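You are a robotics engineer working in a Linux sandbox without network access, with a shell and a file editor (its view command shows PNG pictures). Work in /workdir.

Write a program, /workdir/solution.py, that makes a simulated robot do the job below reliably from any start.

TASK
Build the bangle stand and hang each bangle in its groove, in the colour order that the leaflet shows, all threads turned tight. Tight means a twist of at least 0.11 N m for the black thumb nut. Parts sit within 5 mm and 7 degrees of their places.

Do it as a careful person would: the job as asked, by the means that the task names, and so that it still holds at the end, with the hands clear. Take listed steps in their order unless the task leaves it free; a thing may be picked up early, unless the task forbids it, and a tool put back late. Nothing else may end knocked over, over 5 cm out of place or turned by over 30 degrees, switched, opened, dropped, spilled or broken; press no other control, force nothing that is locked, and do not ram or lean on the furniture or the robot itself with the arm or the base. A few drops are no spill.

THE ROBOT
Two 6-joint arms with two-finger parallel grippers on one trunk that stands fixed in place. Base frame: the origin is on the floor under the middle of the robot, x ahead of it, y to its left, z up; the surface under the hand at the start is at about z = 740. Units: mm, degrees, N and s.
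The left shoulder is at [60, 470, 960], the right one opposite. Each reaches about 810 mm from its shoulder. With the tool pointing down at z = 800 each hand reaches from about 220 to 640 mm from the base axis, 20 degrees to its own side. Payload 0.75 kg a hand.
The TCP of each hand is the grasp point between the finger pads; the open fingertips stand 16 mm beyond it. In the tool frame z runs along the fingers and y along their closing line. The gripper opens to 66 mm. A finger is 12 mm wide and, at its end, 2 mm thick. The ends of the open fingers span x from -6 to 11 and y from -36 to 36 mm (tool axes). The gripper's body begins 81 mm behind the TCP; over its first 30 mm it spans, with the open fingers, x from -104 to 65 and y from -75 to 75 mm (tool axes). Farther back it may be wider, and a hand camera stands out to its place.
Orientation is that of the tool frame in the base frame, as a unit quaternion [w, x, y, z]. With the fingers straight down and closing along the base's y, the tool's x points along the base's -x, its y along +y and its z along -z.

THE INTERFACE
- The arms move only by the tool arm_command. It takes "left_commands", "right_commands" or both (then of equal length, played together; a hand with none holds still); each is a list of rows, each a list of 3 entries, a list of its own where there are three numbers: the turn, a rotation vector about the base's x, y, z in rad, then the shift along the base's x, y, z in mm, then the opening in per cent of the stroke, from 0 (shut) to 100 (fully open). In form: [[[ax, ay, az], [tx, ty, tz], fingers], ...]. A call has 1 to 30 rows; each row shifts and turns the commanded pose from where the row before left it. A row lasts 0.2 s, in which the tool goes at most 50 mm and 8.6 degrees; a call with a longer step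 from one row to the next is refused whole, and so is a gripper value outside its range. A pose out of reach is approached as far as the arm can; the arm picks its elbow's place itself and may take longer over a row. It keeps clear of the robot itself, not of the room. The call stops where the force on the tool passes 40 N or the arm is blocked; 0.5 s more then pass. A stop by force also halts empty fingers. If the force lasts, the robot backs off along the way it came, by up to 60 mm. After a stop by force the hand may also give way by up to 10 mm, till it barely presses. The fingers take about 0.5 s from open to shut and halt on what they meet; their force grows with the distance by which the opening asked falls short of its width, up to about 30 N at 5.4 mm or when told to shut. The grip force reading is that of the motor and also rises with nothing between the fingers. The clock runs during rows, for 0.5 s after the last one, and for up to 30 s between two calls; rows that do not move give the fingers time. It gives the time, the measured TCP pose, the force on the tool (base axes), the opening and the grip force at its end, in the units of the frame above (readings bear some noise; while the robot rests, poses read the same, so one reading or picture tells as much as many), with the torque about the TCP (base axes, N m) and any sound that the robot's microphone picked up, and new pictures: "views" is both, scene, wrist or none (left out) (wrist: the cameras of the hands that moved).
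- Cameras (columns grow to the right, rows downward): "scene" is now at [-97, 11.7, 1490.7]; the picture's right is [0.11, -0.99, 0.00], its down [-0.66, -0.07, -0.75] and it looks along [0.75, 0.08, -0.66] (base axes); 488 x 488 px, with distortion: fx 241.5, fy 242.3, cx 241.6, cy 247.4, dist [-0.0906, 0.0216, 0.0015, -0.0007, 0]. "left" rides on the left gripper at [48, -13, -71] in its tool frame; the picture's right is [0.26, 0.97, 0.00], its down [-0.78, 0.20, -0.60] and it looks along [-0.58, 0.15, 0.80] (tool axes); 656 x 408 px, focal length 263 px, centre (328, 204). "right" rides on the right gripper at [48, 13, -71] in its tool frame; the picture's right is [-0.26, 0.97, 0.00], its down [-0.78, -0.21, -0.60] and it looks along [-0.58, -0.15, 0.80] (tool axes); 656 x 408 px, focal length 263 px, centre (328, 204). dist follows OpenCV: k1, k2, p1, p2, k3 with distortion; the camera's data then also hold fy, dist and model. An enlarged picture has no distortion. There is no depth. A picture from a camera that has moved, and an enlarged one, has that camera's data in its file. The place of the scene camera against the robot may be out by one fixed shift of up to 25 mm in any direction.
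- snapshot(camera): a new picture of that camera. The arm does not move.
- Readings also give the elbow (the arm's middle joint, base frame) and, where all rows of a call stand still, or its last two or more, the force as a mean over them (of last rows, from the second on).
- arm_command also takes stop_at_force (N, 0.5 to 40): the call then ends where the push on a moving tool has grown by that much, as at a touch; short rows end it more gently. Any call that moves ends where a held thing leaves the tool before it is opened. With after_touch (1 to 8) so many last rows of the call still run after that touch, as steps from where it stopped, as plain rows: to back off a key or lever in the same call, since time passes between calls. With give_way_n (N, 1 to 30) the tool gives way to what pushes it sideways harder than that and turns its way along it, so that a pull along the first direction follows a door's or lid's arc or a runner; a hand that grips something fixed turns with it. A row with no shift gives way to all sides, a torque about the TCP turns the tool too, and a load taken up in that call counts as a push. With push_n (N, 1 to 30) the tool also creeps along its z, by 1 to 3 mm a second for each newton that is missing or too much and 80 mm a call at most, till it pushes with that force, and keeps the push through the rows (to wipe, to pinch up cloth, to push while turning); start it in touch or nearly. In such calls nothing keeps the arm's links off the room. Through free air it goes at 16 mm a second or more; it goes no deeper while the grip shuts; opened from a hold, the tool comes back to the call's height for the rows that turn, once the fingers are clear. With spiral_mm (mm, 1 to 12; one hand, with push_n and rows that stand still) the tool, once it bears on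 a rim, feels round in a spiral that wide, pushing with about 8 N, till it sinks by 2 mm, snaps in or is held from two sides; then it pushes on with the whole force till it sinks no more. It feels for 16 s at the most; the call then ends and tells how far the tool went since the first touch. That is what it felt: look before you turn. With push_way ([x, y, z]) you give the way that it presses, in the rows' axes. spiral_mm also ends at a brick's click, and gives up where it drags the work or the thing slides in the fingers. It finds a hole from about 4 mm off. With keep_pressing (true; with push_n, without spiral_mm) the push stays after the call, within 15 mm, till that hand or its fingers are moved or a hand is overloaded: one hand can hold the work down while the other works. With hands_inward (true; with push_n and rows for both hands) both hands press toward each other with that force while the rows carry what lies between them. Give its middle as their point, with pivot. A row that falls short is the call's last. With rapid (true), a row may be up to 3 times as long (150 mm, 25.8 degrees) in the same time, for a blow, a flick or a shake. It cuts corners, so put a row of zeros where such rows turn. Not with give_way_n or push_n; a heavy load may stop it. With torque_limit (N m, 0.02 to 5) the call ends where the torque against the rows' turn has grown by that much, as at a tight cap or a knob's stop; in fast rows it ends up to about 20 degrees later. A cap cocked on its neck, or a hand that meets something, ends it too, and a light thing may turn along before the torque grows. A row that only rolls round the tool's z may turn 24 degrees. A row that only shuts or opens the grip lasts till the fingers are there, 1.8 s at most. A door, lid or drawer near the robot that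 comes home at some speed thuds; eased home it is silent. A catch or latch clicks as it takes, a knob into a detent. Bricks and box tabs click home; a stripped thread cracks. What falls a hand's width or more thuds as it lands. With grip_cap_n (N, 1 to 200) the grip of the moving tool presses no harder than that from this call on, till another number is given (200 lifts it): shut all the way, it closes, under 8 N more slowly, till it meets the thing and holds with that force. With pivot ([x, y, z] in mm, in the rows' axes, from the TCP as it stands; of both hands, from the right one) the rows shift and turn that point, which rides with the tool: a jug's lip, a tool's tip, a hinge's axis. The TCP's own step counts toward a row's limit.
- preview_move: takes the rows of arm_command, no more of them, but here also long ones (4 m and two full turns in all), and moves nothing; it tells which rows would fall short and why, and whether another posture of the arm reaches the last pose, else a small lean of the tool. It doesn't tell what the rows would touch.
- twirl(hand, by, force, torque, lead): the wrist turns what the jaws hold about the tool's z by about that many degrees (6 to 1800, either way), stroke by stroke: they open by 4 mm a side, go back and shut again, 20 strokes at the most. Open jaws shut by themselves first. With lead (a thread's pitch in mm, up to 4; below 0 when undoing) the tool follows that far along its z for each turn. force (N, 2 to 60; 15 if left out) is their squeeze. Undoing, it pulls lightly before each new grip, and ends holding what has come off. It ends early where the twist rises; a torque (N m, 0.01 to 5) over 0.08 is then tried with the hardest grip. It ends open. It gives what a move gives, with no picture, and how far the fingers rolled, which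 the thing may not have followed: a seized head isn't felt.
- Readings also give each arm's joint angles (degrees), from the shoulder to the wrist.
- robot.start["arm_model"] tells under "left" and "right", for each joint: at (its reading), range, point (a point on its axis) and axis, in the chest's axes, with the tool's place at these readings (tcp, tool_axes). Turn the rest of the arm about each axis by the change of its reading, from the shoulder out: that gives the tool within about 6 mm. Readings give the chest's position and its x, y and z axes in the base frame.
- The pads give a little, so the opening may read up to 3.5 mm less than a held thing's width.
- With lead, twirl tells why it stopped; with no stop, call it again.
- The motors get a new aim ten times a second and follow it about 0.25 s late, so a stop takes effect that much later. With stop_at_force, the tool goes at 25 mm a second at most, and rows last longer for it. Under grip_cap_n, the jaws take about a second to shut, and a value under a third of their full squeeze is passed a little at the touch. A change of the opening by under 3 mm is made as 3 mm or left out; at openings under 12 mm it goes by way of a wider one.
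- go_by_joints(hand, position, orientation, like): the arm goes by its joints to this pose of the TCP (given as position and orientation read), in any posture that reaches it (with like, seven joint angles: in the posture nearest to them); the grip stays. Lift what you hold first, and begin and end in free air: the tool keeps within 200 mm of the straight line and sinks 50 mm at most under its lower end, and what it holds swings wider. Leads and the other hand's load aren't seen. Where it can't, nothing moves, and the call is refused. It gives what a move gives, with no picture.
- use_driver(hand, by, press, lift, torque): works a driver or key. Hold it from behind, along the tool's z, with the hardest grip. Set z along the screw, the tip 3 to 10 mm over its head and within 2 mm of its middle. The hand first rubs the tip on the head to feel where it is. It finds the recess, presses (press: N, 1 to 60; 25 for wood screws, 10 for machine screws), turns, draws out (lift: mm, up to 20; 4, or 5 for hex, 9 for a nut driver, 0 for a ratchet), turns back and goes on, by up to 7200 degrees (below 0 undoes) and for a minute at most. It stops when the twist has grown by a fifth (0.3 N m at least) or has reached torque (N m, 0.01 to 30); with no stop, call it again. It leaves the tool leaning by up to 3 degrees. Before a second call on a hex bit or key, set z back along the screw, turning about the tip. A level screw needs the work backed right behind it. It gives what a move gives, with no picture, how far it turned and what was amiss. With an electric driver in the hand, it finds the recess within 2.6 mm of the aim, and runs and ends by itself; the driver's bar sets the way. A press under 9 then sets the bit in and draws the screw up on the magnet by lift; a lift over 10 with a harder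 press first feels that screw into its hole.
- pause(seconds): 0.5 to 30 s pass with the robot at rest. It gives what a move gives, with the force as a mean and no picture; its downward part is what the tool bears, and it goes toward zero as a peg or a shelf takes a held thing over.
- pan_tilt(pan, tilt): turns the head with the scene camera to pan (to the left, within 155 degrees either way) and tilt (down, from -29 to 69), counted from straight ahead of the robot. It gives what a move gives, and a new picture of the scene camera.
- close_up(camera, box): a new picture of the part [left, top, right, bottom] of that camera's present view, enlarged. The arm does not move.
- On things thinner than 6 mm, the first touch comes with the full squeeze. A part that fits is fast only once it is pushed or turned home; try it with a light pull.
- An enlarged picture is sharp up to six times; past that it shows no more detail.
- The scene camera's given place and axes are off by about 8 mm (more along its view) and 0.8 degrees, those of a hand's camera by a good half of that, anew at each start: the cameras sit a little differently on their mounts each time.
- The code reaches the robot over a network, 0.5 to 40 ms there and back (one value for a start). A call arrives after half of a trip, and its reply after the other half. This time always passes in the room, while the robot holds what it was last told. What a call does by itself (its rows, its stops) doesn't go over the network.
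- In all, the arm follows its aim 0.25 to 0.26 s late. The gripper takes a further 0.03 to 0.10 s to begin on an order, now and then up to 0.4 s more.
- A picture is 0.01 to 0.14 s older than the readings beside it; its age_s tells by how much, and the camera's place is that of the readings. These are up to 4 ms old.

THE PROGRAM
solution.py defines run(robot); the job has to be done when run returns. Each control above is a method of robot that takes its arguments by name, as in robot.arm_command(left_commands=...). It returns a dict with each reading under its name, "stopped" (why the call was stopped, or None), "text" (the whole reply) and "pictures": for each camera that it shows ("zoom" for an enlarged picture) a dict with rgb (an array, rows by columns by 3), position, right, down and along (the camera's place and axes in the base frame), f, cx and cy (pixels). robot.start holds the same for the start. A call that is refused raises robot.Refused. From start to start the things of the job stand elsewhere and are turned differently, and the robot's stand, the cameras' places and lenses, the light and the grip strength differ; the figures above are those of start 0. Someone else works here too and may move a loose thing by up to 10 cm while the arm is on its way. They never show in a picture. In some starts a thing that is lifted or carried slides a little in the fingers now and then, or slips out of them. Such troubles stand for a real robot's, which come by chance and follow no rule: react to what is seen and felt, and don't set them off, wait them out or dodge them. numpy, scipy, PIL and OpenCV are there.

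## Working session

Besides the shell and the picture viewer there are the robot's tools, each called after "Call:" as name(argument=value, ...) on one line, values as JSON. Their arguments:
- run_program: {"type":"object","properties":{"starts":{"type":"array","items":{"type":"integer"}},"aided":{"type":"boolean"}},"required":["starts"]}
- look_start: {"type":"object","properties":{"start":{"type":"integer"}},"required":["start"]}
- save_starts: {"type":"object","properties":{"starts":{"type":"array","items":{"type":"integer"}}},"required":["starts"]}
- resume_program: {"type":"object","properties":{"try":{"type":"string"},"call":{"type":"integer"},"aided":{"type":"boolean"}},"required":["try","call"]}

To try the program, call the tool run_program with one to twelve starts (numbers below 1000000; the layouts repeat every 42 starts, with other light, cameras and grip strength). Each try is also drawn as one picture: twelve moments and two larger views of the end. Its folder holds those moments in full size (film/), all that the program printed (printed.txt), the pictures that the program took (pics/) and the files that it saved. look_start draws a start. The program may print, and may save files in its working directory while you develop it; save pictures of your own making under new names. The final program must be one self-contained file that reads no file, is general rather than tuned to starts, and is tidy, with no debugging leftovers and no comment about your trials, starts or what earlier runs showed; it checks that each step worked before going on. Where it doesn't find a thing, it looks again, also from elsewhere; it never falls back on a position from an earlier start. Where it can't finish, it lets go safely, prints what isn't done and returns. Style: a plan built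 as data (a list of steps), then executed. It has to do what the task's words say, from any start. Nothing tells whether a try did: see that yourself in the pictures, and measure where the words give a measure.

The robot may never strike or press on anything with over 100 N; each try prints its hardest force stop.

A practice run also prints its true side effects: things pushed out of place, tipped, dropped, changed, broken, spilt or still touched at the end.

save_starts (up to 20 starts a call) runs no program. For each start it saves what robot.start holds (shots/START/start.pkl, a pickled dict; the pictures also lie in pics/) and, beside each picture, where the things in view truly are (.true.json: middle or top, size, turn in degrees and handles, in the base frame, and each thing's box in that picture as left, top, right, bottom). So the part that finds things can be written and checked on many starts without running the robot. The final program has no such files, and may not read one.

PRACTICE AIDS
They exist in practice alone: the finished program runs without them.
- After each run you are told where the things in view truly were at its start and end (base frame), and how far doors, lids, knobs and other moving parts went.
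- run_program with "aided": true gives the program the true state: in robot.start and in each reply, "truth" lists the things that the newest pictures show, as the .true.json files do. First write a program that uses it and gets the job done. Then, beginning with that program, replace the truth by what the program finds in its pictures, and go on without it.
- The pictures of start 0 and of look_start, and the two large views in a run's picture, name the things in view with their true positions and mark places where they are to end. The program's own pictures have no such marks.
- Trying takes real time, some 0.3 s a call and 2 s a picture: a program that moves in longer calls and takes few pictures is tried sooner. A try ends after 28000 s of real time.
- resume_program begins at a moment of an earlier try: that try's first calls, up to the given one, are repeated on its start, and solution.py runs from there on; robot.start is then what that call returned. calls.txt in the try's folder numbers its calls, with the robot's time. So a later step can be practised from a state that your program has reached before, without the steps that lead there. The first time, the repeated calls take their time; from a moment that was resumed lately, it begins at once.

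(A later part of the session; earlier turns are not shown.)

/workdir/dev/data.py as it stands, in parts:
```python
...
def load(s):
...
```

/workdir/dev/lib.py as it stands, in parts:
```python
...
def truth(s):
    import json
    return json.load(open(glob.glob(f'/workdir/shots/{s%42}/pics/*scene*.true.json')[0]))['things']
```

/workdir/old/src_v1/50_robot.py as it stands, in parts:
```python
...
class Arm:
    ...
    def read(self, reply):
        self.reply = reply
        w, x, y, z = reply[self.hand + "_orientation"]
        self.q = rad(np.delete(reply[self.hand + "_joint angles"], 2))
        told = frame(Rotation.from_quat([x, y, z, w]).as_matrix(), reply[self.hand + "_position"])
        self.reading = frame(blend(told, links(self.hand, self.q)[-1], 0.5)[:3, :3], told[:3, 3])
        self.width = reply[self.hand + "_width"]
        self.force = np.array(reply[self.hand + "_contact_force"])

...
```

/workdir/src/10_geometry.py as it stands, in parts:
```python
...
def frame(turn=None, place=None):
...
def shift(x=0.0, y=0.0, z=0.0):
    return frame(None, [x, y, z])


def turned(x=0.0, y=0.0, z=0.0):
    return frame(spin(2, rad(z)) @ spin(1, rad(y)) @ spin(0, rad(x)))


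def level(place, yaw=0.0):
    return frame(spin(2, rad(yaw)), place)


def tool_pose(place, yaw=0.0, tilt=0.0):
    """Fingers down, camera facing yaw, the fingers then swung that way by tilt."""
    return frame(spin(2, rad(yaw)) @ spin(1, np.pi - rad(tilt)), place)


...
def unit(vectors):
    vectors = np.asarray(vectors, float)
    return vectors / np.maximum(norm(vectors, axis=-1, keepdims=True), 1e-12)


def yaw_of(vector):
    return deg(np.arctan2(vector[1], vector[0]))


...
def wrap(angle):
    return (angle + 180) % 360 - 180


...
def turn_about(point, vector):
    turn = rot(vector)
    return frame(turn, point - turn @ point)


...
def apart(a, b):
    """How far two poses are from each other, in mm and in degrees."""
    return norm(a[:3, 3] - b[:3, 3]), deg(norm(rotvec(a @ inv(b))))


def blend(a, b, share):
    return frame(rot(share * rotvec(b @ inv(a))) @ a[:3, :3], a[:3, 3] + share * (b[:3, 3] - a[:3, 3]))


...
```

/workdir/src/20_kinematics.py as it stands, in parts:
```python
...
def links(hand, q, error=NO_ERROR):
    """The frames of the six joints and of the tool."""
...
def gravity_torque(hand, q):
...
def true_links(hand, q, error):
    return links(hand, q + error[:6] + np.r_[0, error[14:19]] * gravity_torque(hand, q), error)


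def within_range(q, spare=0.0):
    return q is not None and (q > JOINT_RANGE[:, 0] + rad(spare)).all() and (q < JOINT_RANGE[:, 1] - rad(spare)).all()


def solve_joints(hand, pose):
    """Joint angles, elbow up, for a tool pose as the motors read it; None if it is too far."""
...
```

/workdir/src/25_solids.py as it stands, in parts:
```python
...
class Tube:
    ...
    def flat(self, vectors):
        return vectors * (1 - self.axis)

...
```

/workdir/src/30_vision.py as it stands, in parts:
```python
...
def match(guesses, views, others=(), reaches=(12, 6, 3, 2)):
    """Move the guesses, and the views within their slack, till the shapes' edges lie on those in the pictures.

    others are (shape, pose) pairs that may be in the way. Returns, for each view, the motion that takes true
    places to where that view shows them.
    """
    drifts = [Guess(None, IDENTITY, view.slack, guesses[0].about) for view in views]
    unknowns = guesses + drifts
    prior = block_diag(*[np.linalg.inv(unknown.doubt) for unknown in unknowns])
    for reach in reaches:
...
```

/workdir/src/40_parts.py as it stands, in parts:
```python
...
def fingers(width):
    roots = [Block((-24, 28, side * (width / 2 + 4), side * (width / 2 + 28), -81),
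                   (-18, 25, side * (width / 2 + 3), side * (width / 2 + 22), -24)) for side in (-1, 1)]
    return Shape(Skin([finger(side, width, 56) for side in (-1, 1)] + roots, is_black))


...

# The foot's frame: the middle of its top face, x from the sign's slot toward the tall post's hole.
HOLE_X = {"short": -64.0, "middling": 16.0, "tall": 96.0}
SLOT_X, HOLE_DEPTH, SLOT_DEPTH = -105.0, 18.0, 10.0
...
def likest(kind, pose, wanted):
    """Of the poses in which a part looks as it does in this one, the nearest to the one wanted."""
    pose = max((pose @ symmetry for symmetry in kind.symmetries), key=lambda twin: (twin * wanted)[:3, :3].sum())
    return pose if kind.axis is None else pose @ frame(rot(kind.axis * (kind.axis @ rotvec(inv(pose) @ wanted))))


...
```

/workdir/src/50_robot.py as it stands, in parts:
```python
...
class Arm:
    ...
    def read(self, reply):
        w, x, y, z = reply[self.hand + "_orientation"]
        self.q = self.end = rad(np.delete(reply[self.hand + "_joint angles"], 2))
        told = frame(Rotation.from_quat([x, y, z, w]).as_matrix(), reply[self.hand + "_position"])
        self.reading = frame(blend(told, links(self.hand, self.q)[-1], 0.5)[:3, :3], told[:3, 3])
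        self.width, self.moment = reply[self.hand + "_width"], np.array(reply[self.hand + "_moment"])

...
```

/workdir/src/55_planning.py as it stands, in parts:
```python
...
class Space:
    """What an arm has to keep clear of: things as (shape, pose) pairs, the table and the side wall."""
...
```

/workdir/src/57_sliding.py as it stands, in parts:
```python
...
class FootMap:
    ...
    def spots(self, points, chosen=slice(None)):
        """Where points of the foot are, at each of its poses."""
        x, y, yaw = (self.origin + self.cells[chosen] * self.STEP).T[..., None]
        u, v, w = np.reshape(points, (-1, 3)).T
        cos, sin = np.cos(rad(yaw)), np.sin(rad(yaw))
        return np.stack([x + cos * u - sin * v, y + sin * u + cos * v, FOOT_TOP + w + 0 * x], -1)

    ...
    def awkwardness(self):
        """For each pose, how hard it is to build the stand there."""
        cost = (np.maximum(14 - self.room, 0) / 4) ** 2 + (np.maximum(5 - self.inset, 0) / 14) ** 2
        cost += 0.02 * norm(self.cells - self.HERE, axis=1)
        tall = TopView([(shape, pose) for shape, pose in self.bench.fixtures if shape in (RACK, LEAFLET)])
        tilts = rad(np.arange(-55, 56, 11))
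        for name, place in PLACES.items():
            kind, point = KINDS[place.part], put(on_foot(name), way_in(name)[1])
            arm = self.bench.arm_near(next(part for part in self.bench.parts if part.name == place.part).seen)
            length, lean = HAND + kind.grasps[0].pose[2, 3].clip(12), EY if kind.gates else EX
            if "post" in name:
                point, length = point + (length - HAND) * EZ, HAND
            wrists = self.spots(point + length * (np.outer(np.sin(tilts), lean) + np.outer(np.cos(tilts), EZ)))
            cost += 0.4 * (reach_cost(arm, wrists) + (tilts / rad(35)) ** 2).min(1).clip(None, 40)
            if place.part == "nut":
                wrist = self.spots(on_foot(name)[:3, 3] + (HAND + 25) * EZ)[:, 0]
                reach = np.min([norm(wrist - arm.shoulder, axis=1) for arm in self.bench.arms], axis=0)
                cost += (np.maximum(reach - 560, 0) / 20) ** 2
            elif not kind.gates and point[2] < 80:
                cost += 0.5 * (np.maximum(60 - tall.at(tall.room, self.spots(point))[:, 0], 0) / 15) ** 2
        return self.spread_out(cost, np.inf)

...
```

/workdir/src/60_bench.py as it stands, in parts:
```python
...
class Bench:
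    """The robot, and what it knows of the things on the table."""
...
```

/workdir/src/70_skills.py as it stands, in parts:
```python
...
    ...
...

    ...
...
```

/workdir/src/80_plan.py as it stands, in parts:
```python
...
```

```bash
                 part.kind.symmetries, grasps, tilt=0 if part.kind.gates else 30)


def direct_choice(bench, part, pose, name):
    """The best way to take a part at a pose and bring it to a place without letting go."""
    return min((choose(pick_visit(bench, arm, part, pose), place_visit(bench, arm, part, name, part.kind.grasps))
                for arm in bench.arms), key=first)


def free_rests(bench, part):
    """Poses in which a part can be put down with room around it, those nearest to the stand first."""
    space, trays = Space(bench.things(part)), [pose[1, 3] for shape, pose in bench.fixtures if shape is TRAY]
    spots = [np.array([bench.edge[0, 3] + x, y, 0]) for x in range(45, 330, 30) for y in np.arange(min(trays) - 90, max(trays), 30)]
    for spot in sorted(spots, key=lambda spot: norm((spot - bench.foot.pose[:3, 3])[:2] * [1.5, 1])):
        spot[2] = bench.ground(spot)
        for rest, yaws in part.kind.rests:
            steady = np.ptp(put(rest, part.shape.corners)[:, 2]) < 40
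            for yaw in range(0, int(yaws[-1]) + 1, 45) if steady else ():
                pose = level(spot, yaw) @ shift(*-put(rest, part.shape.middle)[:2]) @ rest
                corners = put(pose, part.shape.corners)
                if (corners[:, 0].min() > bench.edge[0, 3] + 15 and space.gap(part.shape, shift(z=14) @ pose) > 13
                        and all(bench.ground(corner) == spot[2] for corner in corners[::5])):
                    yield pose


def take(bench, part, choice):
    arm, grasp = choice.arm, choice.grasp
    bench.watch(bench.other(arm))
    planned = part.pose @ choice.symmetries[0]
    part.pose, arm.opening = planned, grasp.opening
    bench.travel(arm, planned @ grasp.pose @ grasp.lean @ shift(z=-STANDOFF))
    seen = bench.sight_part(arm, part)
    if max(np.divide(apart(seen, planned), (14, 20))) > 1:
        part.pose = seen
        raise Trouble(f"the {part.name} lies otherwise than it seemed")
    tool, lift = seen @ grasp.pose @ grasp.lean, part.kind.lift if part.kind.gates or not part.place else 8
    reach_in(arm, tool, grasp, FULL_GRIP if grasp.lean is IDENTITY else 8)
    arm.load, arm.held, arm.grasp, part.place = part, inv(grasp.pose), grasp, None
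    arm.line(shift(z=lift) @ tool, 10).go(free=False)
    if arm.squeeze != FULL_GRIP:
        arm.grip()


def put_down(bench, arm, pose=None):
    """Set the held part down: at a pose, or wherever there is room."""
    part, grasp = arm.load, arm.grasp._replace(pose=inv(arm.held))
    for pose in islice(free_rests(bench, part), 60) if pose is None else [pose]:
        choice = choose(Visit(bench.space(arm), arm, shift(z=1) @ pose, 30 * EZ, part.kind.symmetries, [grasp]), effort=60)
        if choice.arm:
            tool = pose @ choice.symmetries[0] @ grasp.pose
            bench.travel(arm, shift(z=30) @ tool)
            arm.line(shift(z=6) @ tool, 8).go().settle(shift(z=6) @ tool, within=2, turn_within=2, tries=2)
            arm.push(tool, -2 * EZ, tool[:3, 3])
            part.pose = pose
            return let_go(arm, grasp.opening)
    raise Trouble(f"there is no room to put the {part.name} down")


def detour(bench, part, name):
    """Put a part down in a pose from which it can go to its place; failing that, in another way than it lies."""
    picks, fallback = [pick_visit(bench, arm, part, part.pose) for arm in bench.arms], None
    for pose in islice(free_rests(bench, part), 80):
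        choice = min((choose(pick, Visit(pick.space, pick.arm, shift(z=1) @ pose, 30 * EZ, pick.symmetries, pick.grasps),
                             effort=80) for pick in picks), key=first)
        if choice.arm and direct_choice(bench, part, pose, name).arm:
            fallback = choice, pose
            break
        if choice.arm and not fallback and apart(likest(part.kind, pose, part.pose), part.pose)[1] > 40:
            fallback = choice, pose
    if not fallback:
        raise Trouble(f"the {part.name} cannot be taken where it lies")
    take(bench, part, fallback[0])
    put_down(bench, fallback[0].arm, fallback[1])


def fetch(bench, name):
    """Have a part for a place in a hand, and return that arm."""
    for _ in range(4):
        holder = next((arm for arm in bench.arms if arm.load), None)
        if holder:
            return holder
        parts = [part for part in bench.parts if part.name == PLACES[name].part and part.place in (None, name)]
        for part in parts:
            if part.pose is None:
                bench.seek(part)
        parts = [part for part in parts if part.place] or [part for part in parts if part.pose is not None]
        if not parts:
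            raise Trouble(f"the {PLACES[name].part} is nowhere to be seen")
        choice, part = min(((direct_choice(bench, part, part.pose, name), part) for part in parts), key=lambda pair: pair[0].cost)
        if choice.arm:
            take(bench, part, choice)
        else:
            detour(bench, part, name)
    raise Trouble(f"there is no way to bring the {PLACES[name].part} to its place")


class Fitting:
    """A held part on its way into a place. Points are given in the place's frame, for the part's origin."""

    def __init__(self, bench, arm, name):
        self.bench, self.arm, self.name, self.kind = bench, arm, name, arm.load.kind
        self.end, self.start = way_in(name)
        self.symmetry = inv(likest(self.kind, arm.pose @ arm.held, bench.target(name))) @ arm.pose @ arm.held

    def tool(self, point):
        return self.bench.target(self.name) @ shift(*point) @ self.symmetry @ inv(self.arm.held)

    def where(self):
        return put(inv(self.bench.target(self.name)), (self.arm.pose @ self.arm.held)[:3, 3])

    def measure(self):
        self.bench.measure_load(self.arm, self.name)

    def settle(self, point, **options):
        tip = point + EZ * self.kind.shape.corners[:, 2].min() * bool(self.kind.gates)
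        return self.arm.settle(self.tool(point), put(self.bench.target(self.name), tip), **options)

    def under_way(self):
        """Whether the part is between the start of its way and the end, or on its roll."""
        way, here = self.start - self.end, self.where() - self.end
        along = here @ unit(way)
        upright = apart(self.symmetry, inv(self.bench.target(self.name)) @ self.arm.pose @ self.arm.held)[1] < 10
        return upright and -25 < along < norm(way) - 10 and norm(here - along * unit(way)) < 15

    def approach(self):
        """Bring the part to the start of its way in, and see how it sits in the hand there."""
        if self.under_way():
            return self.measure()
        for _ in range(3):
            self.bench.locate_foot()
            grasp = self.arm.grasp._replace(pose=inv(self.arm.held))
            choice = choose(place_visit(self.bench, self.arm, self.arm.load, self.name, [grasp]))
            if not choice.arm:
                put_down(self.bench, self.arm)
                raise Trouble("the part cannot be brought to its place as it is held")
            self.symmetry = choice.symmetries[0]
            planned = self.tool(self.start)
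            self.bench.travel(self.arm, planned)
            self.bench.locate_foot()
            self.measure()
            if max(np.divide(apart(self.tool(self.start), planned), (12, 7))) < 1:
                return

    def enter(self, gate):
        """Line the part up just over a gate and ease it in; if it lands on the rim, try a little to the side."""
        for offset in [0 * EX] * 2 + [0.9 * heading(yaw) for yaw in (0, 180, 90, 270)]:
            self.arm.line(self.tool((gate + 4) * EZ), 6).go()
            self.settle((gate + 3) * EZ, within=1.2, weights=(1, 1, 0.6), tries=3)
            self.measure()
            self.settle(offset + (gate + 1.5) * EZ, within=0.5, turn_within=1.0, weights=(1, 1, 0.35))
            self.settle(offset + (gate - 5) * EZ, within=0.6, turn_within=1.5, weights=(1, 1, 0.4), tries=4, free=False)
            if self.where()[2] < gate - 3:
                return
        raise Trouble(f"the {self.arm.load.name} does not go in")

    def insert(self):
        for gate in self.kind.gates:
            if self.where()[2] > gate - 4:
                self.enter(gate)
        for force, rock in ((4, 0 * EX), (9, 1.5 * EX), (9, -1.5 * EX), (12, 1.5 * EY), (12, -1.5 * EY)):
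            tip = self.bench.target(self.name)[:3, 3]
            self.arm.line(self.tool(self.end), 4).go(free=False)
            self.arm.push(turn_about(tip, rad(rock)) @ self.tool(self.end), -force * EZ, tip)
            self.measure()
            if self.where()[2] < self.end[2] + 2:
                return
            if self.where()[2] > self.kind.gates[-1] - 2:
                break
        raise Trouble(f"the {self.arm.load.name} does not go home")

    def thread(self):
        """Pass a bangle over its roll, clear of it, and lower it into the groove."""
        if not self.under_way():
            self.arm.line(self.tool(self.start), 10).go()
            self.settle(self.start, within=2.0, turn_within=2.5, tries=3)
        self.arm.line(self.tool(self.end), 10).go()
        self.measure()
        self.settle(self.end - 3 * EZ, within=1.5, turn_within=1.5, tries=3)
        self.settle(5.5 * EZ, within=1.2, turn_within=1.5, tries=3, free=False)


def mount(bench, name):
    """Fetch a part, put it in its place, let go, and see that it sits there."""
    arm = fetch(bench, name)
    part, fitting = arm.load, Fitting(bench, arm, name)
    bench.watch(bench.other(arm))
    fitting.approach()
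    fitting.insert() if part.kind.gates else fitting.thread()
    part.pose, part.place = bench.target(name) @ shift(z=part.kind.stop), name
    let_go(arm, arm.grasp.opening)
    bench.inspect(arm, name)
    distance, angle = bench.misfit(name, part.kind.stop)
    if distance > 3.5 or angle > (10 if part.kind.stop else 5.5):
        raise Trouble(f"the {name} sits {distance:.1f} mm and {angle:.1f} degrees from its place")


NUT_OPENING, NUT_DEPTH = 35, 2.8


def turning_range(bench, nut):
    """The arm, the slant and the range of yaws with which a nut is best turned."""
    space, options = Space(bench.things(nut)), [(np.inf,)]
    for tilt, arm in product(sorted(range(-24, 25, 6), key=abs), bench.arms):
        if (tilt / 9) ** 2 > min(options, key=first)[0]:
            break
        yaws = yaw_of(nut.pose[:3, 3] - arm.shoulder) + np.arange(150, -151, -15)
        tools = np.array([[pinch(nut.pose[:3, 3], yaw, tilt, NUT_DEPTH) @ shift(z=z) for z in (6, -24)] for yaw in yaws])
        costs = reach_cost(arm, tools[:, 0, :3, 3] - (HAND + 6) * tools[:, 0, :3, 2])
        costs = np.array([cost if cost == np.inf else cost + tightness(space, arm, pair @ shift(z=-3), NUT_OPENING)
                          for cost, pair in zip(costs, tools)])
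        runs, count = ndimage.label(costs < np.inf)
        for run in range(1, count + 1):
            if (runs == run).sum() > 3:
                span = np.ptp(yaws[runs == run])
                options.append((400 / span + (tilt / 9) ** 2 + 0.3 * costs[runs == run].mean(), arm, tilt, yaws[runs == run]))
    if len(options) == 1:
        raise Trouble("no arm can turn the nut")
    _, arm, tilt, yaws = min(options, key=first)
    return arm, tilt, np.linspace(yaws[0], yaws[-1], int(np.ptp(yaws) / 19) + 2)


def tighten(bench, name):
    """Run a nut down stroke by stroke, till the fingers slip on it under their hardest grip."""
    if not bench.mounted(name):
        mount(bench, name)
    nut = bench.mounted(name)
    arm, tilt, yaws = turning_range(bench, nut)
    bench.watch(bench.other(arm))
    arm.opening, stroke = NUT_OPENING, np.ptp(yaws) / 360
    bench.travel(arm, pinch(nut.pose[:3, 3], yaws[0], tilt, NUT_DEPTH) @ shift(z=-24))
    twists, turns, looked, tight = [], 0.0, -np.inf, 0
    while True:
        if turns - looked > 2 or tight >= 2:
            drift, looked = bench.inspect(arm, name), turns
            left = put(inv(bench.target(name)), nut.pose[:3, 3])[2]
            if left < 1.8 and (tight >= 2 or turns > THREAD + 3.5):
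                return let_go(arm, NUT_OPENING, 30)
            if tight >= 4 or turns > 2 * THREAD + 2 or bench.misfit(name)[0] > THREAD + 4:
                let_go(arm, NUT_OPENING, 30)
                raise Trouble(f"the {name} does not run down")
            # The post wobbles in its hole, so the hand aims at the middle of that play.
            seat = put(drift, np.r_[put(bench.foot.pose, on_foot(name)[:3, 3])[:2], bench.target(name)[2, 3]])

        def tool(yaw):
            height = np.clip(left - (turns - looked) - (yaws[0] - yaw) / 360, 0, THREAD)
            return pinch(seat + height * EZ, yaw, tilt, NUT_DEPTH)

        if apart(arm.pose, tool(yaws[0]))[0] > 8:
            arm.line(tool(yaws[0]), 6).go()
        arm.settle(tool(yaws[0]), within=1.5, turn_within=2.0, tries=3)
        joints = [arm.joints_for(tool(yaw)) for yaw in yaws]
        if not all(within_range(q) for q in joints):
            raise Trouble(f"the {name} is out of reach")
        arm.jaws(0).follow(joints[1:], rapid=True).go(free=False, rapid=True)
        if arm.width > 15:
            tight = tight + 1 if arm.moment[2] > min(np.median(twists or [1]), 0.075) + 0.09 else 0
            twists.append(arm.moment[2])
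            turns += stroke
        else:
            looked, turns = -np.inf, turns + 0.2
        arm.relax().jaws(NUT_OPENING).follow(joints[-2::-1], rapid=True).go(rapid=True)


def review(bench):
    """Look over the whole stand once more, and hang anew any bangle that has left its groove."""
    for name, place in PLACES.items():
        with suppress(Trouble):
            for arm in bench.arms:
                bench.watch(arm)
            if bench.mounted(name):
                bench.inspect(bench.arms[0], name)
        if not bench.mounted(name) or max(np.divide(bench.misfit(name), (4.5, 6.5))) > 1:
            if KINDS[place.part].gates:
                print(f"The {name} may not sit right.")
            else:
                mount(bench, name)


def rest_hands(bench):
    for arm in bench.arms:
        if arm.load:
            put_down(bench, arm)
    bench.park(*bench.arms)


def recover(bench):
    """After trouble: note what has been dropped, and take empty hands away from whatever they are at."""
    for arm in bench.arms:
        arm.cancel()
        if arm.load and not arm.holds():
            arm.load.lose((arm.pose @ arm.held)[:3, 3])
            arm.load = None
        if not arm.load and bench.fixtures and bench.space(arm).gap(*arm.bodies()[0]) < 8:
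            let_go(arm, max(arm.opening, arm.width + 12))
E
cat > src/80_plan.py <<'E'


# ---------------------------------------------------------------- the plan

Step = namedtuple("Step", "title action arguments", defaults=((),))
ATTEMPTS = 5


def steps_for(name):
    yield Step(f"put the {name} in its place", mount, (name,))
    if PLACES[name].part == "nut":
        yield Step(f"turn the {name} tight", tighten, (name,))


PLAN = [
    Step("take the hands out of the view", clear_view),
    Step("find the foot", level_head),
    Step("find the parts", survey),
    *[Step(f"calibrate the {hand} arm", calibrate, (hand,)) for hand in SIDE],
    Step("set the foot where both arms reach it", bring_foot),
    *[step for name in PLACES for step in steps_for(name)],
    Step("check the stand", review),
]
LAST_STEP = Step("take the hands away", rest_hands)


def carry_out(bench, step, refused):
    """Try a step till it has worked. Returns whether it has."""
    for attempt in range(ATTEMPTS):
        try:
            if attempt:
                recover(bench)
            step.action(bench, *step.arguments)
            return True
        except (Trouble, refused) as trouble:
            print(f"Trying to {step.title}: {trouble}")
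    return False


def run(robot):
    bench, steps = Bench(robot), list(PLAN)
    while steps and carry_out(bench, steps[0], robot.Refused):
        steps.pop(0)
    with suppress(Trouble, robot.Refused):
        recover(bench)
    if not carry_out(bench, LAST_STEP, robot.Refused):
        steps.append(LAST_STEP)
    print("Not done: " + "; ".join(step.title for step in steps) if steps else "The stand is built and the bangles hang.")
E
sed -i 's/^from functools import cached_property, lru_cache/from contextlib import suppress\nfrom functools import cached_property, lru_cache/; s/^from itertools import combinations, product/from itertools import combinations, islice, product/' src/10_geometry.py
cd dev; python -c "
from lib import *
print(len(PLAN),[ (n,way_in(n)) for n in list(PLACES)[::4]])"
```

```text
30 [('sign', (array([0., 0., 0.]), array([ 0.,  0., 30.]))), ('low roll', (array([0., 0., 0.]), array([ 0.,  0., 64.]))), ('middle nut', (array([0., 0., 6.]), array([ 0.,  0., 32.]))), ('blue bangle', (array([ 0.,  0., 14.]), array([ 0., 84., 14.]))), ('red bangle', (array([ 0.,  0., 14.]), array([ 0., 46., 14.])))]
```

```bash
cd /workdir; python - <<'E'
p='src/57_sliding.py';s=open(p).read()
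s=s.replace('''            length, lean = HAND + kind.grasps[0].pose[2, 3].clip(12), EY if kind.gates else EX
            if "post" in name:
                point, length = point + (length - HAND) * EZ, HAND
            wrists = self.spots(point + length * (np.outer(np.sin(tilts), lean) + np.outer(np.cos(tilts), EZ)))
''','''            height = min(kind.grasps, key=lambda grasp: grasp.pose[2, 2]).pose[2, 3]
            lever, lean = (HAND + 12, EY) if kind.gates else (HAND + height, EX)
            wrists = self.spots(point + (HAND + height - lever) * EZ
                                + lever * (np.outer(np.sin(tilts), lean) + np.outer(np.cos(tilts), EZ)))
''')
open(p,'w').write(s)
E
cat > dev/mock.py <<'E'
"dev: a kinematic stand-in for the robot, with a ray-cast renderer"
from lib import *
import lib,time,json,pickle
COL={'red':(190,40,40),'orange':(225,110,25),'yellow':(215,180,30),'green':(60,140,55),'teal':(30,135,135),'blue':(45,85,190),'purple':(120,55,160),'pink':(225,110,160),'white':(225,225,222),'black':(32,32,34)}
WOOD=(200,155,105)
def colour_of(skin,name):
    m=skin.material
    if 'bangle' in name: return COL[name.split()[0]]
    return {is_wood:WOOD,is_black:(34,34,36),is_steel:(170,172,176),is_cream:(225,215,190),is_velvet:(84,72,92)}[m]
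LIGHT=unit([-.35,.3,.9])
def hit(solid,o,d):
    if isinstance(solid,Block):
        dn=d@solid.normals.T;dn=np.where(np.abs(dn)<1e-9,1e-9,dn);t=(solid.limits-solid.normals@o)/dn
        e=np.where(dn<0,t,-1e9);k=e.argmax(1);t0=e.max(1);t1=np.where(dn>0,t,1e9).min(1)
        return np.where((t1>t0)&(t0>1),t0,np.inf),solid.normals[k]
    ax=solid.axis;of,df=solid.flat(o),solid.flat(d);a=np.maximum((df**2).sum(1),1e-12);b=df@of;da=d@ax;da=np.where(np.abs(da)<1e-9,1e-9,da);oa=o@ax
    T=np.full(len(d),np.inf);N=np.zeros_like(d)
    for r,sg in((solid.radius,-1),(solid.bore,1)):
        if r:
            disc=b*b-a*(of@of-r*r);t=(-b+sg*np.sqrt(np.maximum(disc,0)))/a;z=oa+t*da
            ok=(disc>0)&(z>solid.low)&(z<solid.high)&(t>1)&(t<T);T[ok]=t[ok];N[ok]=-sg*(of+df[ok]*t[ok,None])/r
    for z,sg in((solid.low,-1),(solid.high,1)):
        t=(z-oa)/da;rr=norm(of+df*t[:,None],axis=1);ok=(rr<solid.radius)&(rr>=solid.bore)&(t>1)&(t<T);T[ok]=t[ok];N[ok]=sg*ax
    return T,N
class Body:
    def __init__(s,name,pose): s.name,s.pose,s.kind,s.shape,s.on=name,pose,KINDS[name],KINDS[name].shape,None;s.turns=0.
class Hand:
    def __init__(s,hand,rng):
        s.hand=hand;s.err=rng.normal(size=25)*ERROR_SD*.7;s.err[14:19]*=.6;s.err[6:9]=np.clip(s.err[6:9],-12,12);s.err[11:14]*=.3
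        s.mount=frame(np.array([[.26*-SIDE[hand],.97,0],[-.78,.2*-SIDE[hand],-.6],[-.58,.15*-SIDE[hand],.8]]).T,[47.8,12.8*SIDE[hand],-70.7])
        u,_,v=np.linalg.svd(s.mount[:3,:3]);s.mount[:3,:3]=u@v
        s.q=solve_joints(hand,tool_pose([360,100,1030] if hand=='left' else [390,-270,1010]));s.cmd=links(hand,s.q+SAG*gravity_torque(hand,s.q))[-1]
        s.width=66.;s.load=None;s.mz=0.;s.inside=None;s.stick=STICK*rng.uniform(.85,1.15,6);s.rel=None
    def tool(s,q=None): return true_links(s.hand,s.q if q is None else q,s.err)[-1]
    def ik(s,T):
        r=links(s.hand,s.q)[-1];q=s.q
        for _ in range(4):
            r=r@inv(s.tool(q))@T;q2=solve_joints(s.hand,r)
            if q2 is None: return q
            q=q2
        return q
class Refused(Exception): pass
class Mock:
    Refused=Refused
    def __init__(s,seed,trouble=0.,verbose=False):
        s.rng=rng=np.random.default_rng(seed);s.seed=seed;s.t=0;s.calls=0;s.pics=0;s.notes=[];s.trouble=trouble;s.verbose=verbose;s.mock_time=0;s.step=''
        T=truth(seed);get=lambda n:[t for t in T if t['name']==n]
        f=get('bangle stand foot')[0];s.foot=Body('foot',level([*f['centre'][:2],FOOT_TOP],f['yaw']+90));s.bodies=[s.foot]
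        tr=[]
        for n,off in(('tall post',-102),('red bangle',-11)):
            t=get(n)[0];tr.append(level([*t['centre'][:2],TRAY_FLOOR],t['yaw']+90)@shift(off))
        s.trays=L,R=tr;s.edge=min((L+R)[0,3]/2-225,f['centre'][0]-150)
        for n,sl in zip(('short','tall','middling'),POST_SLOTS): s.bodies.append(Body(n+' post',L@sl))
        for n in('long','short'):
            for t in get(n+' velvet roll'): s.bodies.append(Body(n+' roll',level(t['centre'],t['yaw']+90)));s.edge=min(s.edge,put(s.bodies[-1].pose,s.bodies[-1].shape.corners)[:,0].min()-12)
        for c,sl in zip('purple green red black blue yellow white teal pink orange'.split(),RACK_SLOTS): s.bodies.append(Body(c+' bangle',R@sl@turned(x=3)))
        s.bodies.append(Body('sign',R@SIGN_SLOTS[0]))
        s.leaf=level([R[0,3]+225+rng.uniform(0,30),R[1,3]+rng.uniform(20,90),TABLE],rng.uniform(0,12))
        s.fix=[(TRAY,L),(POST_HOLDER,L),(TRAY,R),(RACK,R),(SIGN_HOLDER,R),(LEAFLET,s.leaf)]
        for i in range(3): b=Body('nut',None);s.drop(b,R[:3,3],175,[0]*2+[1]);s.bodies.append(b)
        s.hands={h:Hand(h,rng) for h in SIDE}
        s.head=frame(np.array([[.11,-.99,0],[-.66,-.07,-.75],[.75,.08,-.66]]).T,[-97,11.7,1490.7]);u,_,v=np.linalg.svd(s.head[:3,:3]);s.head[:3,:3]=u@v
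        s.head_told=frame(None,rng.normal(size=3)*5)@turn_about(s.head[:3,3],rad(rng.normal(size=3)*.4))@s.head
        s.cache=None;s.start=s.reply();s.start['pictures']={c:s.picture(c) for c in('scene','left','right')};s.moved=False
    def ground(s,p):
        for sh,P in s.fix+[(FOOT,s.foot.pose)]:
            if sh in(TRAY,FOOT) and (np.abs(put(inv(P),p)[:2])<sh.corners[2,:2]).all(): return P[2,3]
        return TABLE
    def drop(s,b,near,r,rests):
        sp=Space(s.fix+[(o.shape,o.pose) for o in s.bodies if o is not b])
        for i in range(3000):
            p=near+np.r_[s.rng.uniform(-1,1,2)*(r+i/20),0];p[2]=s.ground(p);rest_=b.kind.rests[min(s.rng.choice(rests),len(b.kind.rests)-1)][0]
            P=level(p,s.rng.uniform(0,360))@shift(*-put(rest_,b.shape.middle)[:2])@rest_;c=put(P,b.shape.corners)
            if c[:,0].min()>s.edge+10 and c[:,1].min()>-500 and norm((p-SHOULDER['right' if p[1]<0 else 'left'])[:2])<660 and sp.gap(b.shape,shift(z=9)@P)>8 and all(s.ground(x)<=p[2] for x in c[::4]): break
        b.pose,b.on=P,None;s.cache=None
    def note(s,t):
        t=f'[{s.step}] {t}'
        if t not in s.notes[-3:]:
            s.notes.append(t)
            if s.verbose: print('   MOCK',round(s.t),t)
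    def arm_bodies(s,h):
        fr=true_links(h.hand,h.q,h.err);return [(fingers(round(h.width)),fr[-1]),(PALM[h.hand],fr[-1]),(ARM_LINK,fr[2]),(ARM_LINK,fr[1])]
    def picture(s,cam,box_=None):
        t0=time.process_time();s.pics+=1
        if cam=='scene': P=s.head;told=s.head_told;W,H,f=488,488,241.5
        else:
            h=s.hands[cam];P=h.tool()@h.mount@frame(rot(h.err[19:22]),h.err[22:25]);told=links(cam,h.q)[-1]@h.mount;W,H,f=656,408,263.
        cx,cy=W/2,H/2
        if box_:
            l,t,r,b=box_;assert 0<=l<r<=W+1e-6 and 0<=t<b<=H+1e-6,box_
            z=W/(r-l);f*=z;cx=(cx-l)*z;cy=(cy-t)*z
        u,v=np.meshgrid(np.arange(W)+.5,np.arange(H)+.5);d=np.stack([(u-cx)/f,(v-cy)/f,np.ones_like(u)],-1)@P[:3,:3].T;o=P[:3,3]
        T=np.where(d[...,2]<-1e-3,(TABLE-o[2])/np.minimum(d[...,2],-1e-3),1e5);X=o+d*T[...,None]
        img=np.where((X[...,:1]>s.edge),np.array([205.,205,203]),np.array([45.,45,48]));img[X[...,0]>s.edge+800]=170
        items=[(b.name,b.shape,b.pose) for b in s.bodies]+[('',sh,p) for sh,p in s.fix if sh is not RACK]
        for n,h in s.hands.items(): items+=[('',sh,p) for sh,p in s.arm_bodies(h)[:1 if n==cam else 4]]
        for name,sh,pose in items:
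            C=inv(P)@pose;oo=put(inv(pose),o)
            for sk in sh.skins or [Skin(sh.hull,None)]:
                for so in sk.solids:
                    c=put(C,so.corners)
                    if c[:,2].max()<5: continue
                    if c[:,2].min()<5: x0,y0,x1,y1=0,0,W,H
                    else:
                        px=c[:,:2]/c[:,2:]*f+[cx,cy];x0,y0=np.clip(px.min(0)-3,0,[W,H]).astype(int);x1,y1=np.clip(px.max(0)+3,0,[W,H]).astype(int)
                    if x1<=x0 or y1<=y0: continue
                    sl=np.s_[y0:y1,x0:x1];dd=d[sl].reshape(-1,3)@pose[:3,:3];t,n=hit(so,oo,dd);ok=t<T[sl].ravel()
                    if not ok.any(): continue
                    p=oo+dd[ok]*t[ok,None];n=n[ok]
                    if sh is TRAY: col=np.where(((np.abs(p[:,:2])-TRAY_HALF).max(1)>-5)[:,None],WOOD,(92,94,102)).astype(float)
                    elif sh is LEAFLET: col=np.where((p[:,2:]<3),60.,np.where(((p[:,1:2]//9+p[:,2:]//11)%3==0)&(np.abs(p[:,1:2])<200)&(p[:,2:]>25),190,290.))*np.ones(3)
                    else: col=np.tile(colour_of(sk,name),(len(p),1)).astype(float)
                    if sh is FOOT:
                        for x in HOLE_X.values(): col[(np.abs(p[:,:2]-[x,0]).max(1)<8.8)&(p[:,2]>-.1)]*=.3
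                        col[(np.abs(p[:,0]-SLOT_X)<2.6)&(np.abs(p[:,1])<34)&(p[:,2]>-.1)]*=.25
                    if 'roll' in name and sk.material is is_wood: col[np.abs(p[:,:2]).max(1)<5.8]*=.3
                    col*=(.62+.42*np.clip(n@pose[:3,:3].T@LIGHT,0,1))[:,None]
                    m=ok.reshape(y1-y0,x1-x0);img[sl][m]=col;T[sl][m]=t[ok]
        img=cv2.GaussianBlur(img.astype(np.float32),(0,0),.7)+s.rng.standard_normal(img.shape,np.float32)*2
        s.mock_time+=time.process_time()-t0
        return dict(rgb=np.clip(img,0,255).astype(np.uint8),position=told[:3,3],right=told[:3,0],down=told[:3,1],along=told[:3,2],f=f,cx=cx,cy=cy)
    def snapshot(s,camera): s.calls+=1;return {'pictures':{camera:s.picture(camera)}}
    def close_up(s,camera,box): s.calls+=1;return {'pictures':{'zoom':s.picture(camera,box)}}
    def reply(s,stopped=None):
        r={'stopped':stopped,'t':s.t,'pictures':{},'text':''}
        for n,h in s.hands.items():
            T=links(n,h.q)[-1];x,y,z,w=Rotation.from_matrix(T[:3,:3]).as_quat()
            r.update({n+'_position':T[:3,3].round(1),n+'_orientation':np.round([w,x,y,z],3),n+'_width':round(h.width-(.8 if h.load else 0),1),n+'_moment':[0,0,h.mz+s.rng.normal()*.03],n+'_contact_force':[0,0,0],n+'_joint angles':np.insert(deg(h.q).round(1),2,0)})
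        return r
    def sockets(s,b):
        out=[]
        for n,pl in PLACES.items():
            if pl.part.split()[-1]==b.name.split()[-1] and b.kind.gates:
                par=s.foot if pl.parent=='foot' else next((o for o in s.bodies if o.on==pl.parent),None)
                if par: out.append((n,par.pose@pl.offset))
        return out
    def constrain(s,h):
        b=h.load;T=h.tool();P=T@h.rel
        if b is s.foot:
            G=level(P[:3,3]*[1,1,0]+[0,0,FOOT_TOP],yaw_of(P[:3,0]));dist,ang=apart(b.pose,G);k=np.hypot(dist/13,ang/5.5)
            if k>1: b.pose=blend(b.pose,G,1-1/k);s.cache=None
            g=Space(s.fix+[(o.shape,o.pose) for o in s.bodies if o is not b and not o.on]).gap(FOOT,shift(z=2)@b.pose)
            if g<-1: s.note('foot rubs %d'%g)
            h.q=h.ik(b.pose@inv(h.rel));return
        if b.name=='nut' and b.on and h.turning:
            return
        for n,S in s.sockets(b):
            tip=b.shape.corners[:,2].min();l=put(inv(S),P[:3,3]);lt=put(inv(S),P[:3,3]+tip*np.sign(P[2,2])*P[:3,2]);lat=norm(lt[:2])
            if lat>14 or l[2]>b.kind.gates[0]+1: continue
            floor=b.kind.stop
            if h.inside is None or h.inside[0]!=n: h.inside=[n,0]
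            for i,(g,cap) in enumerate(zip(b.kind.gates,(2.4,1.5) if 'roll' in b.name else (1.2,))):
                if l[2]>g: h.inside[1]=min(h.inside[1],i);break
                if h.inside[1]<=i:
                    if lat<cap and apart(likest(b.kind,P,S),S)[1]<6: h.inside[1]=i+1
                    else: floor=g;break
            fix=np.r_[-lt[:2]*(h.inside[1]>0)*max(0,1-(2 if 'roll' in b.name and h.inside[1]==1 else .2)/max(lat,1e-6)),max(0,floor-l[2])]
            if norm(fix)>0: h.q=h.ik(frame(None,S[:3,:3]@fix)@T)
            break
        else:
            h.inside=None;low=put(P,b.shape.corners)[:,2].min()-s.ground(P[:3,3])
            if low<-3: h.q=h.ik(shift(z=-low-3)@T)
        b.pose=h.tool()@h.rel
    def close(s,h):
        T=h.tool();best=None
        for b in s.bodies:
            if b is s.foot:
                l=put(inv(b.pose)@T,[PAD_X,0,16])
                for x,w in((-96.1,47.8),(112.1,15.8)):
                    if abs(l[0]-x)<7 and abs(l[1])<7 and l[2]<-2: best=(0,b,w,put(inv(T)@b.pose,[x,0,0])[1])
                continue
            if norm(put(b.pose,b.shape.middle)-T[:3,3])>130: continue
            g=np.stack(np.meshgrid(np.arange(-2.3,8,2.5),np.arange(-h.width/2,h.width/2,.2),np.arange(6,15.1,1.5)),-1).reshape(-1,3);l=put(inv(b.pose)@T,g)
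            ins=np.min([so.gap(l) for so in b.shape.solids],axis=0)<0
            if ins.sum()>20 and (best is None or -ins.sum()<best[0]): best=(-ins.sum(),b,np.ptp(g[ins,1])+.2,(g[ins,1].max()+g[ins,1].min())/2)
        if not best: h.width=0.;s.note('closed on nothing');return
        _,b,h.width,off=best;h.load=b;h.turning=b.name=='nut' and bool(b.on) and h.rapid;s.cache=None
        if abs(off)>3.5: s.note(f'{b.name} off centre by {off:.0f}')
        if h.turning: h.yaw=yaw_of(T[:3,1]);return
        h.rel=shift(y=-off)@inv(T)@b.pose
        if b is not s.foot:
            h.inside=[b.on,9] if b.on else None;b.on=None
            k=np.abs(h.rel[1,:3]).argmax()
            if b.name!='nut' and np.abs(h.rel[1,k])>.85:
                h.rel=turn_about(np.array([PAD_X,0,11]),np.cross(h.rel[:3,k],EY*np.sign(h.rel[1,k])))@h.rel;h.width=min(h.width,{'sign':4,'post':16,'roll':32,'bangle':12}[b.name.split()[-1]])
    def release(s,h):
        b,h.load=h.load,None;s.cache=None
        if b is s.foot or h.turning: return
        P=b.pose
        for n,S in s.sockets(b):
            l=put(inv(S),P[:3,3])
            if norm(l[:2])<4 and l[2]<b.kind.gates[-1]-1:
                b.on=n;b.pose=S@shift(z=b.kind.stop)@(turned(*s.rng.uniform(-1,1,3)) if 'post' in n else IDENTITY);b.turns=0.
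                if b.name=='nut' and P[2,2]<0: s.note('nut upside down')
                return
        if 'bangle' in b.name:
            for r in s.bodies:
                l=put(inv(r.pose),P[:3,3])
                if r.on and 'roll' in r.name and norm(l[[0,2]])<16 and abs(l[1])<r.shape.corners[:,1].max():
                    b.pose=r.pose@shift(0,l[1],-12.5)@turned(z=s.rng.normal());b.on=b.name;return
        low=put(P,b.shape.corners)[:,2].min()-s.ground(P[:3,3])
        if low>6: s.note(f'{b.name} dropped');s.drop(b,P[:3,3],40,[1])
        else: b.pose=shift(z=-low)@P;s.note(f'{b.name} put down')
    def arm_command(s,left_commands=None,right_commands=None,rapid=False,grip_cap_n=None):
        t0=time.process_time();s.calls+=1;stopped=None
        n,rows=('left',left_commands) if left_commands else ('right',right_commands);h=s.hands[n];h.rapid=rapid;json.dumps(rows)
        k=3 if rapid else 1
        if not 1<=len(rows)<=30 or any(norm(r[1])>50*k or deg(norm(r[0]))>8.6*k or not 0<=r[2]<=100 for r in rows): raise Refused('bad rows')
        for r in rows:
            s.t+=.2;before=h.tool();h.cmd=frame(rot(r[0])@h.cmd[:3,:3],h.cmd[:3,3]+r[1]);q=solve_joints(n,h.cmd)
            if q is None: s.note('command out of reach');q=h.q
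            else:
                if np.abs(q-h.q).max()>rad(50): s.note('joint jump %s'%deg(q-h.q).round())
                if not within_range(q,-2): s.note('joint limit %s'%deg(q).round())
                lag=q-SAG*gravity_torque(n,h.q)-h.q;st=h.stick*s.rng.uniform(.9,1.1,6);h.q=h.q+np.where(np.abs(lag)>st,lag-np.sign(lag)*st,0)
            h.mz=.04*np.sign(-r[0][2]) if abs(r[0][2])>.05 else h.mz
            if h.load:
                s.constrain(h);b=h.load
                if h.turning:
                    T=h.tool();y=yaw_of(T[:3,1]);dy=wrap(h.yaw-y)/360;h.yaw=y;new=min(6.2,b.turns+dy)
                    if new==6.2 and dy>0: h.mz=.24
                    b.pose=shift(z=-(new-b.turns)*6/6.2)@b.pose;b.turns=new
                    l=put(inv(b.pose)@T,[PAD_X,0,16])
                    if l[2]>3 or l[2]<-8 or norm(l[:2])>7: s.note('nut grip off %s'%l.round())
                elif b is not s.foot and norm(r[1])>20 and not h.inside:
                    u=s.rng.random()
                    if u<s.trouble*.03: h.rel=turn_about(np.array([0,0,10.]),rad(s.rng.normal()*5)*EY)@shift(s.rng.normal(),0,abs(s.rng.normal()))@h.rel;s.note(b.name+' slid')
                    elif u<s.trouble*.036 and b.name!='sign':
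                        s.note(b.name+' slipped');s.drop(b,b.pose[:3,3],40,[1]);h.load=None;h.width=0.;h.cmd=links(n,h.q)[-1];stopped='the held thing left the tool';break
            elif norm(r[1])>30 and s.rng.random()<s.trouble*.05 and not s.moved:
                c=[b for b in s.bodies if b.name.split()[-1] in('roll','nut') and not b.on and 110<norm(b.pose[:3,3]-h.tool()[:3,3])<170]
                if c and 'put' in s.step: s.note(c[0].name+' moved');s.drop(c[0],c[0].pose[:3,3],70,[0]);s.moved=True
            want=r[2]*.66
            if want>h.width+.5:
                if h.load: s.release(h)
                h.width=want
            elif want<h.width and not h.load:
                if want==0: s.close(h);s.t+=.4
                else: h.width=want
            s.check(h)
        s.t+=.5;s.mock_time+=time.process_time()-t0
        return s.reply(stopped)
    def check(s,h):
        if s.cache is None or s.cache[0] is not h:
            s.cache=h,Space(s.fix+[(b.shape,b.pose) for b in s.bodies if b is not h.load]+s.arm_bodies(s.hands['left' if h.hand=='right' else 'right']))
        bodies=list(zip(('fingers','palm','forearm'),s.arm_bodies(h)))
        if h.load and h.load is not s.foot and not h.inside and not h.turning: bodies.append((h.load.name,(h.load.shape,h.load.pose)))
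        for n,(sh,P) in bodies:
            if n=='fingers' and 'foot' in s.step and put(P,[0,0,16])[2]<770: continue
            if n not in('fingers','palm','forearm') and put(P,sh.corners)[:,2].min()<775: continue
            g=s.cache[1].gap(sh,P)
            if g<-.7:
                who=[b.name for b in s.bodies if b is not h.load and Space([(b.shape,b.pose)]).gap(sh,P)<-.7]
                s.note(f'{h.hand} {n} hits {who}'+(' DEEP' if g<-3 else ''))
    def verdict(s):
        bad=[]
        for n,pl in PLACES.items():
            b=next((b for b in s.bodies if b.on==n),None);par=s.foot if pl.parent=='foot' else next((o for o in s.bodies if o.on==pl.parent),None)
            if not b or not par or b.name!=pl.part or apart(likest(b.kind,b.pose,par.pose@pl.offset),par.pose@pl.offset)[0]>4 or (b.name=='nut' and b.turns<6.2): bad.append(n)
        return bad
E
cat > dev/t_mock.py <<'E'
import os;os.environ['OMP_NUM_THREADS']=os.environ['OPENBLAS_NUM_THREADS']='1'
from mock import *
import sys,traceback
cv2.setNumThreads(1)
V='-v' in sys.argv;TR=float(os.environ.get('TR',0));STOP=os.environ.get('STOP')
for seed in [int(a) for a in sys.argv[1:] if a.isdigit()]:
    m=Mock(seed,TR,V);b=Bench(m);t0=time.process_time();ok=True
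    try:
        for st in PLAN+[LAST_STEP]:
            m.step=st.title.replace('put the ','put ').replace(' in its place','');t,c,p,mt=m.t,time.process_time(),m.pics,m.mock_time
            ok=carry_out(b,st,Refused)
            if V: print(f'{m.step}: {m.t-t:.0f}s cpu {time.process_time()-c-(m.mock_time-mt):.1f} pics {m.pics-p}',flush=True)
            if not ok or (STOP and STOP in st.title): break
    except Exception: traceback.print_exc();ok=False
    F=m.foot.pose;bad=m.verdict()
    print(seed,'OK' if not bad else 'BAD '+m.step+' %d'%len(bad),f'foot {F[:2,3].round()} {yaw_of(F[:3,0]):.0f} edge {m.edge:.0f} t {m.t:.0f} cpu {time.process_time()-t0-m.mock_time:.0f} calls {m.calls} pics {m.pics}',flush=True)
    if not V:
        for n in m.notes[:12]: print('    ',n)
    if not ok: cv2.imwrite(f'/tmp/fail{seed}.png',m.picture('scene',[120,150,400,430])['rgb'][...,::-1])
E
cd dev; timeout 560 python t_mock.py 0 -v 2>&1 | tail -n 70
```

```text
take the hands out of the view: 5s cpu 0.0 pics 0
find the foot: 0s cpu 0.1 pics 2
find the parts: 0s cpu 4.7 pics 18
calibrate the left arm: 23s cpu 1.3 pics 16
calibrate the right arm: 21s cpu 1.1 pics 14
set the foot where both arms reach it: 33s cpu 4.4 pics 17
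put sign: 25s cpu 1.4 pics 17
put short post: 28s cpu 1.9 pics 17
put middling post: 34s cpu 2.4 pics 15
put tall post: 24s cpu 1.9 pics 15
put low roll: 22s cpu 2.7 pics 18
put middle roll: 23s cpu 2.6 pics 18
put top roll: 24s cpu 2.4 pics 18
put low nut: 23s cpu 2.7 pics 17
turn the low nut tight: 83s cpu 2.2 pics 12
put middle nut: 24s cpu 2.6 pics 15
turn the middle nut tight: 89s cpu 2.5 pics 14
put top nut: 32s cpu 2.8 pics 17
turn the top nut tight: 90s cpu 2.2 pics 14
put orange bangle: 27s cpu 2.0 pics 14
put yellow bangle: 21s cpu 1.5 pics 12
put blue bangle: 22s cpu 2.1 pics 12
put purple bangle: 23s cpu 2.0 pics 12
put white bangle: 20s cpu 1.8 pics 12
put black bangle: 23s cpu 1.9 pics 12
put red bangle: 21s cpu 1.8 pics 12
put green bangle: 20s cpu 1.5 pics 12
put teal bangle: 20s cpu 1.8 pics 12
put pink bangle: 22s cpu 2.1 pics 12
Traceback (most recent call last):
  File "/workdir/dev/t_mock.py", line 11, in <module>
    ok=carry_out(b,st,Refused)
  File "/workdir/src/80_plan.py", line 33, in carry_out
    step.action(bench, *step.arguments)
    ~~~~~~~~~~~^^^^^^^^^^^^^^^^^^^^^^^^
  File "/workdir/src/70_skills.py", line 436, in review
    bench.inspect(bench.arms[0], name)
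    ~~~~~~~~~~~~~^^^^^^^^^^^^^^^^^^^^^
  File "/workdir/src/60_bench.py", line 257, in inspect
    guess, drift = self.measure(arm, part, part.pose, name, spread(3, 3))
                   ~~~~~~~~~~~~^^^^^^^^^^^^^^^^^^^^^^^^^^^^^^^^^^^^^^^^^^
  File "/workdir/src/60_bench.py", line 229, in measure
    parts, guesses = self.supports(name)
                     ~~~~~~~~~~~~~^^^^^^
  File "/workdir/src/60_bench.py", line 222, in supports
    return parts, [Guess(part.shape, part.pose, doubts[part.name.split()[-1]]) for part in parts]
                         ^^^^^^^^^^
AttributeError: 'NoneType' object has no attribute 'shape'
The short post may not sit right.
0 OK foot [329.  13.] 103 edge 204 t 824 cpu 61 calls 824 pics 413
```

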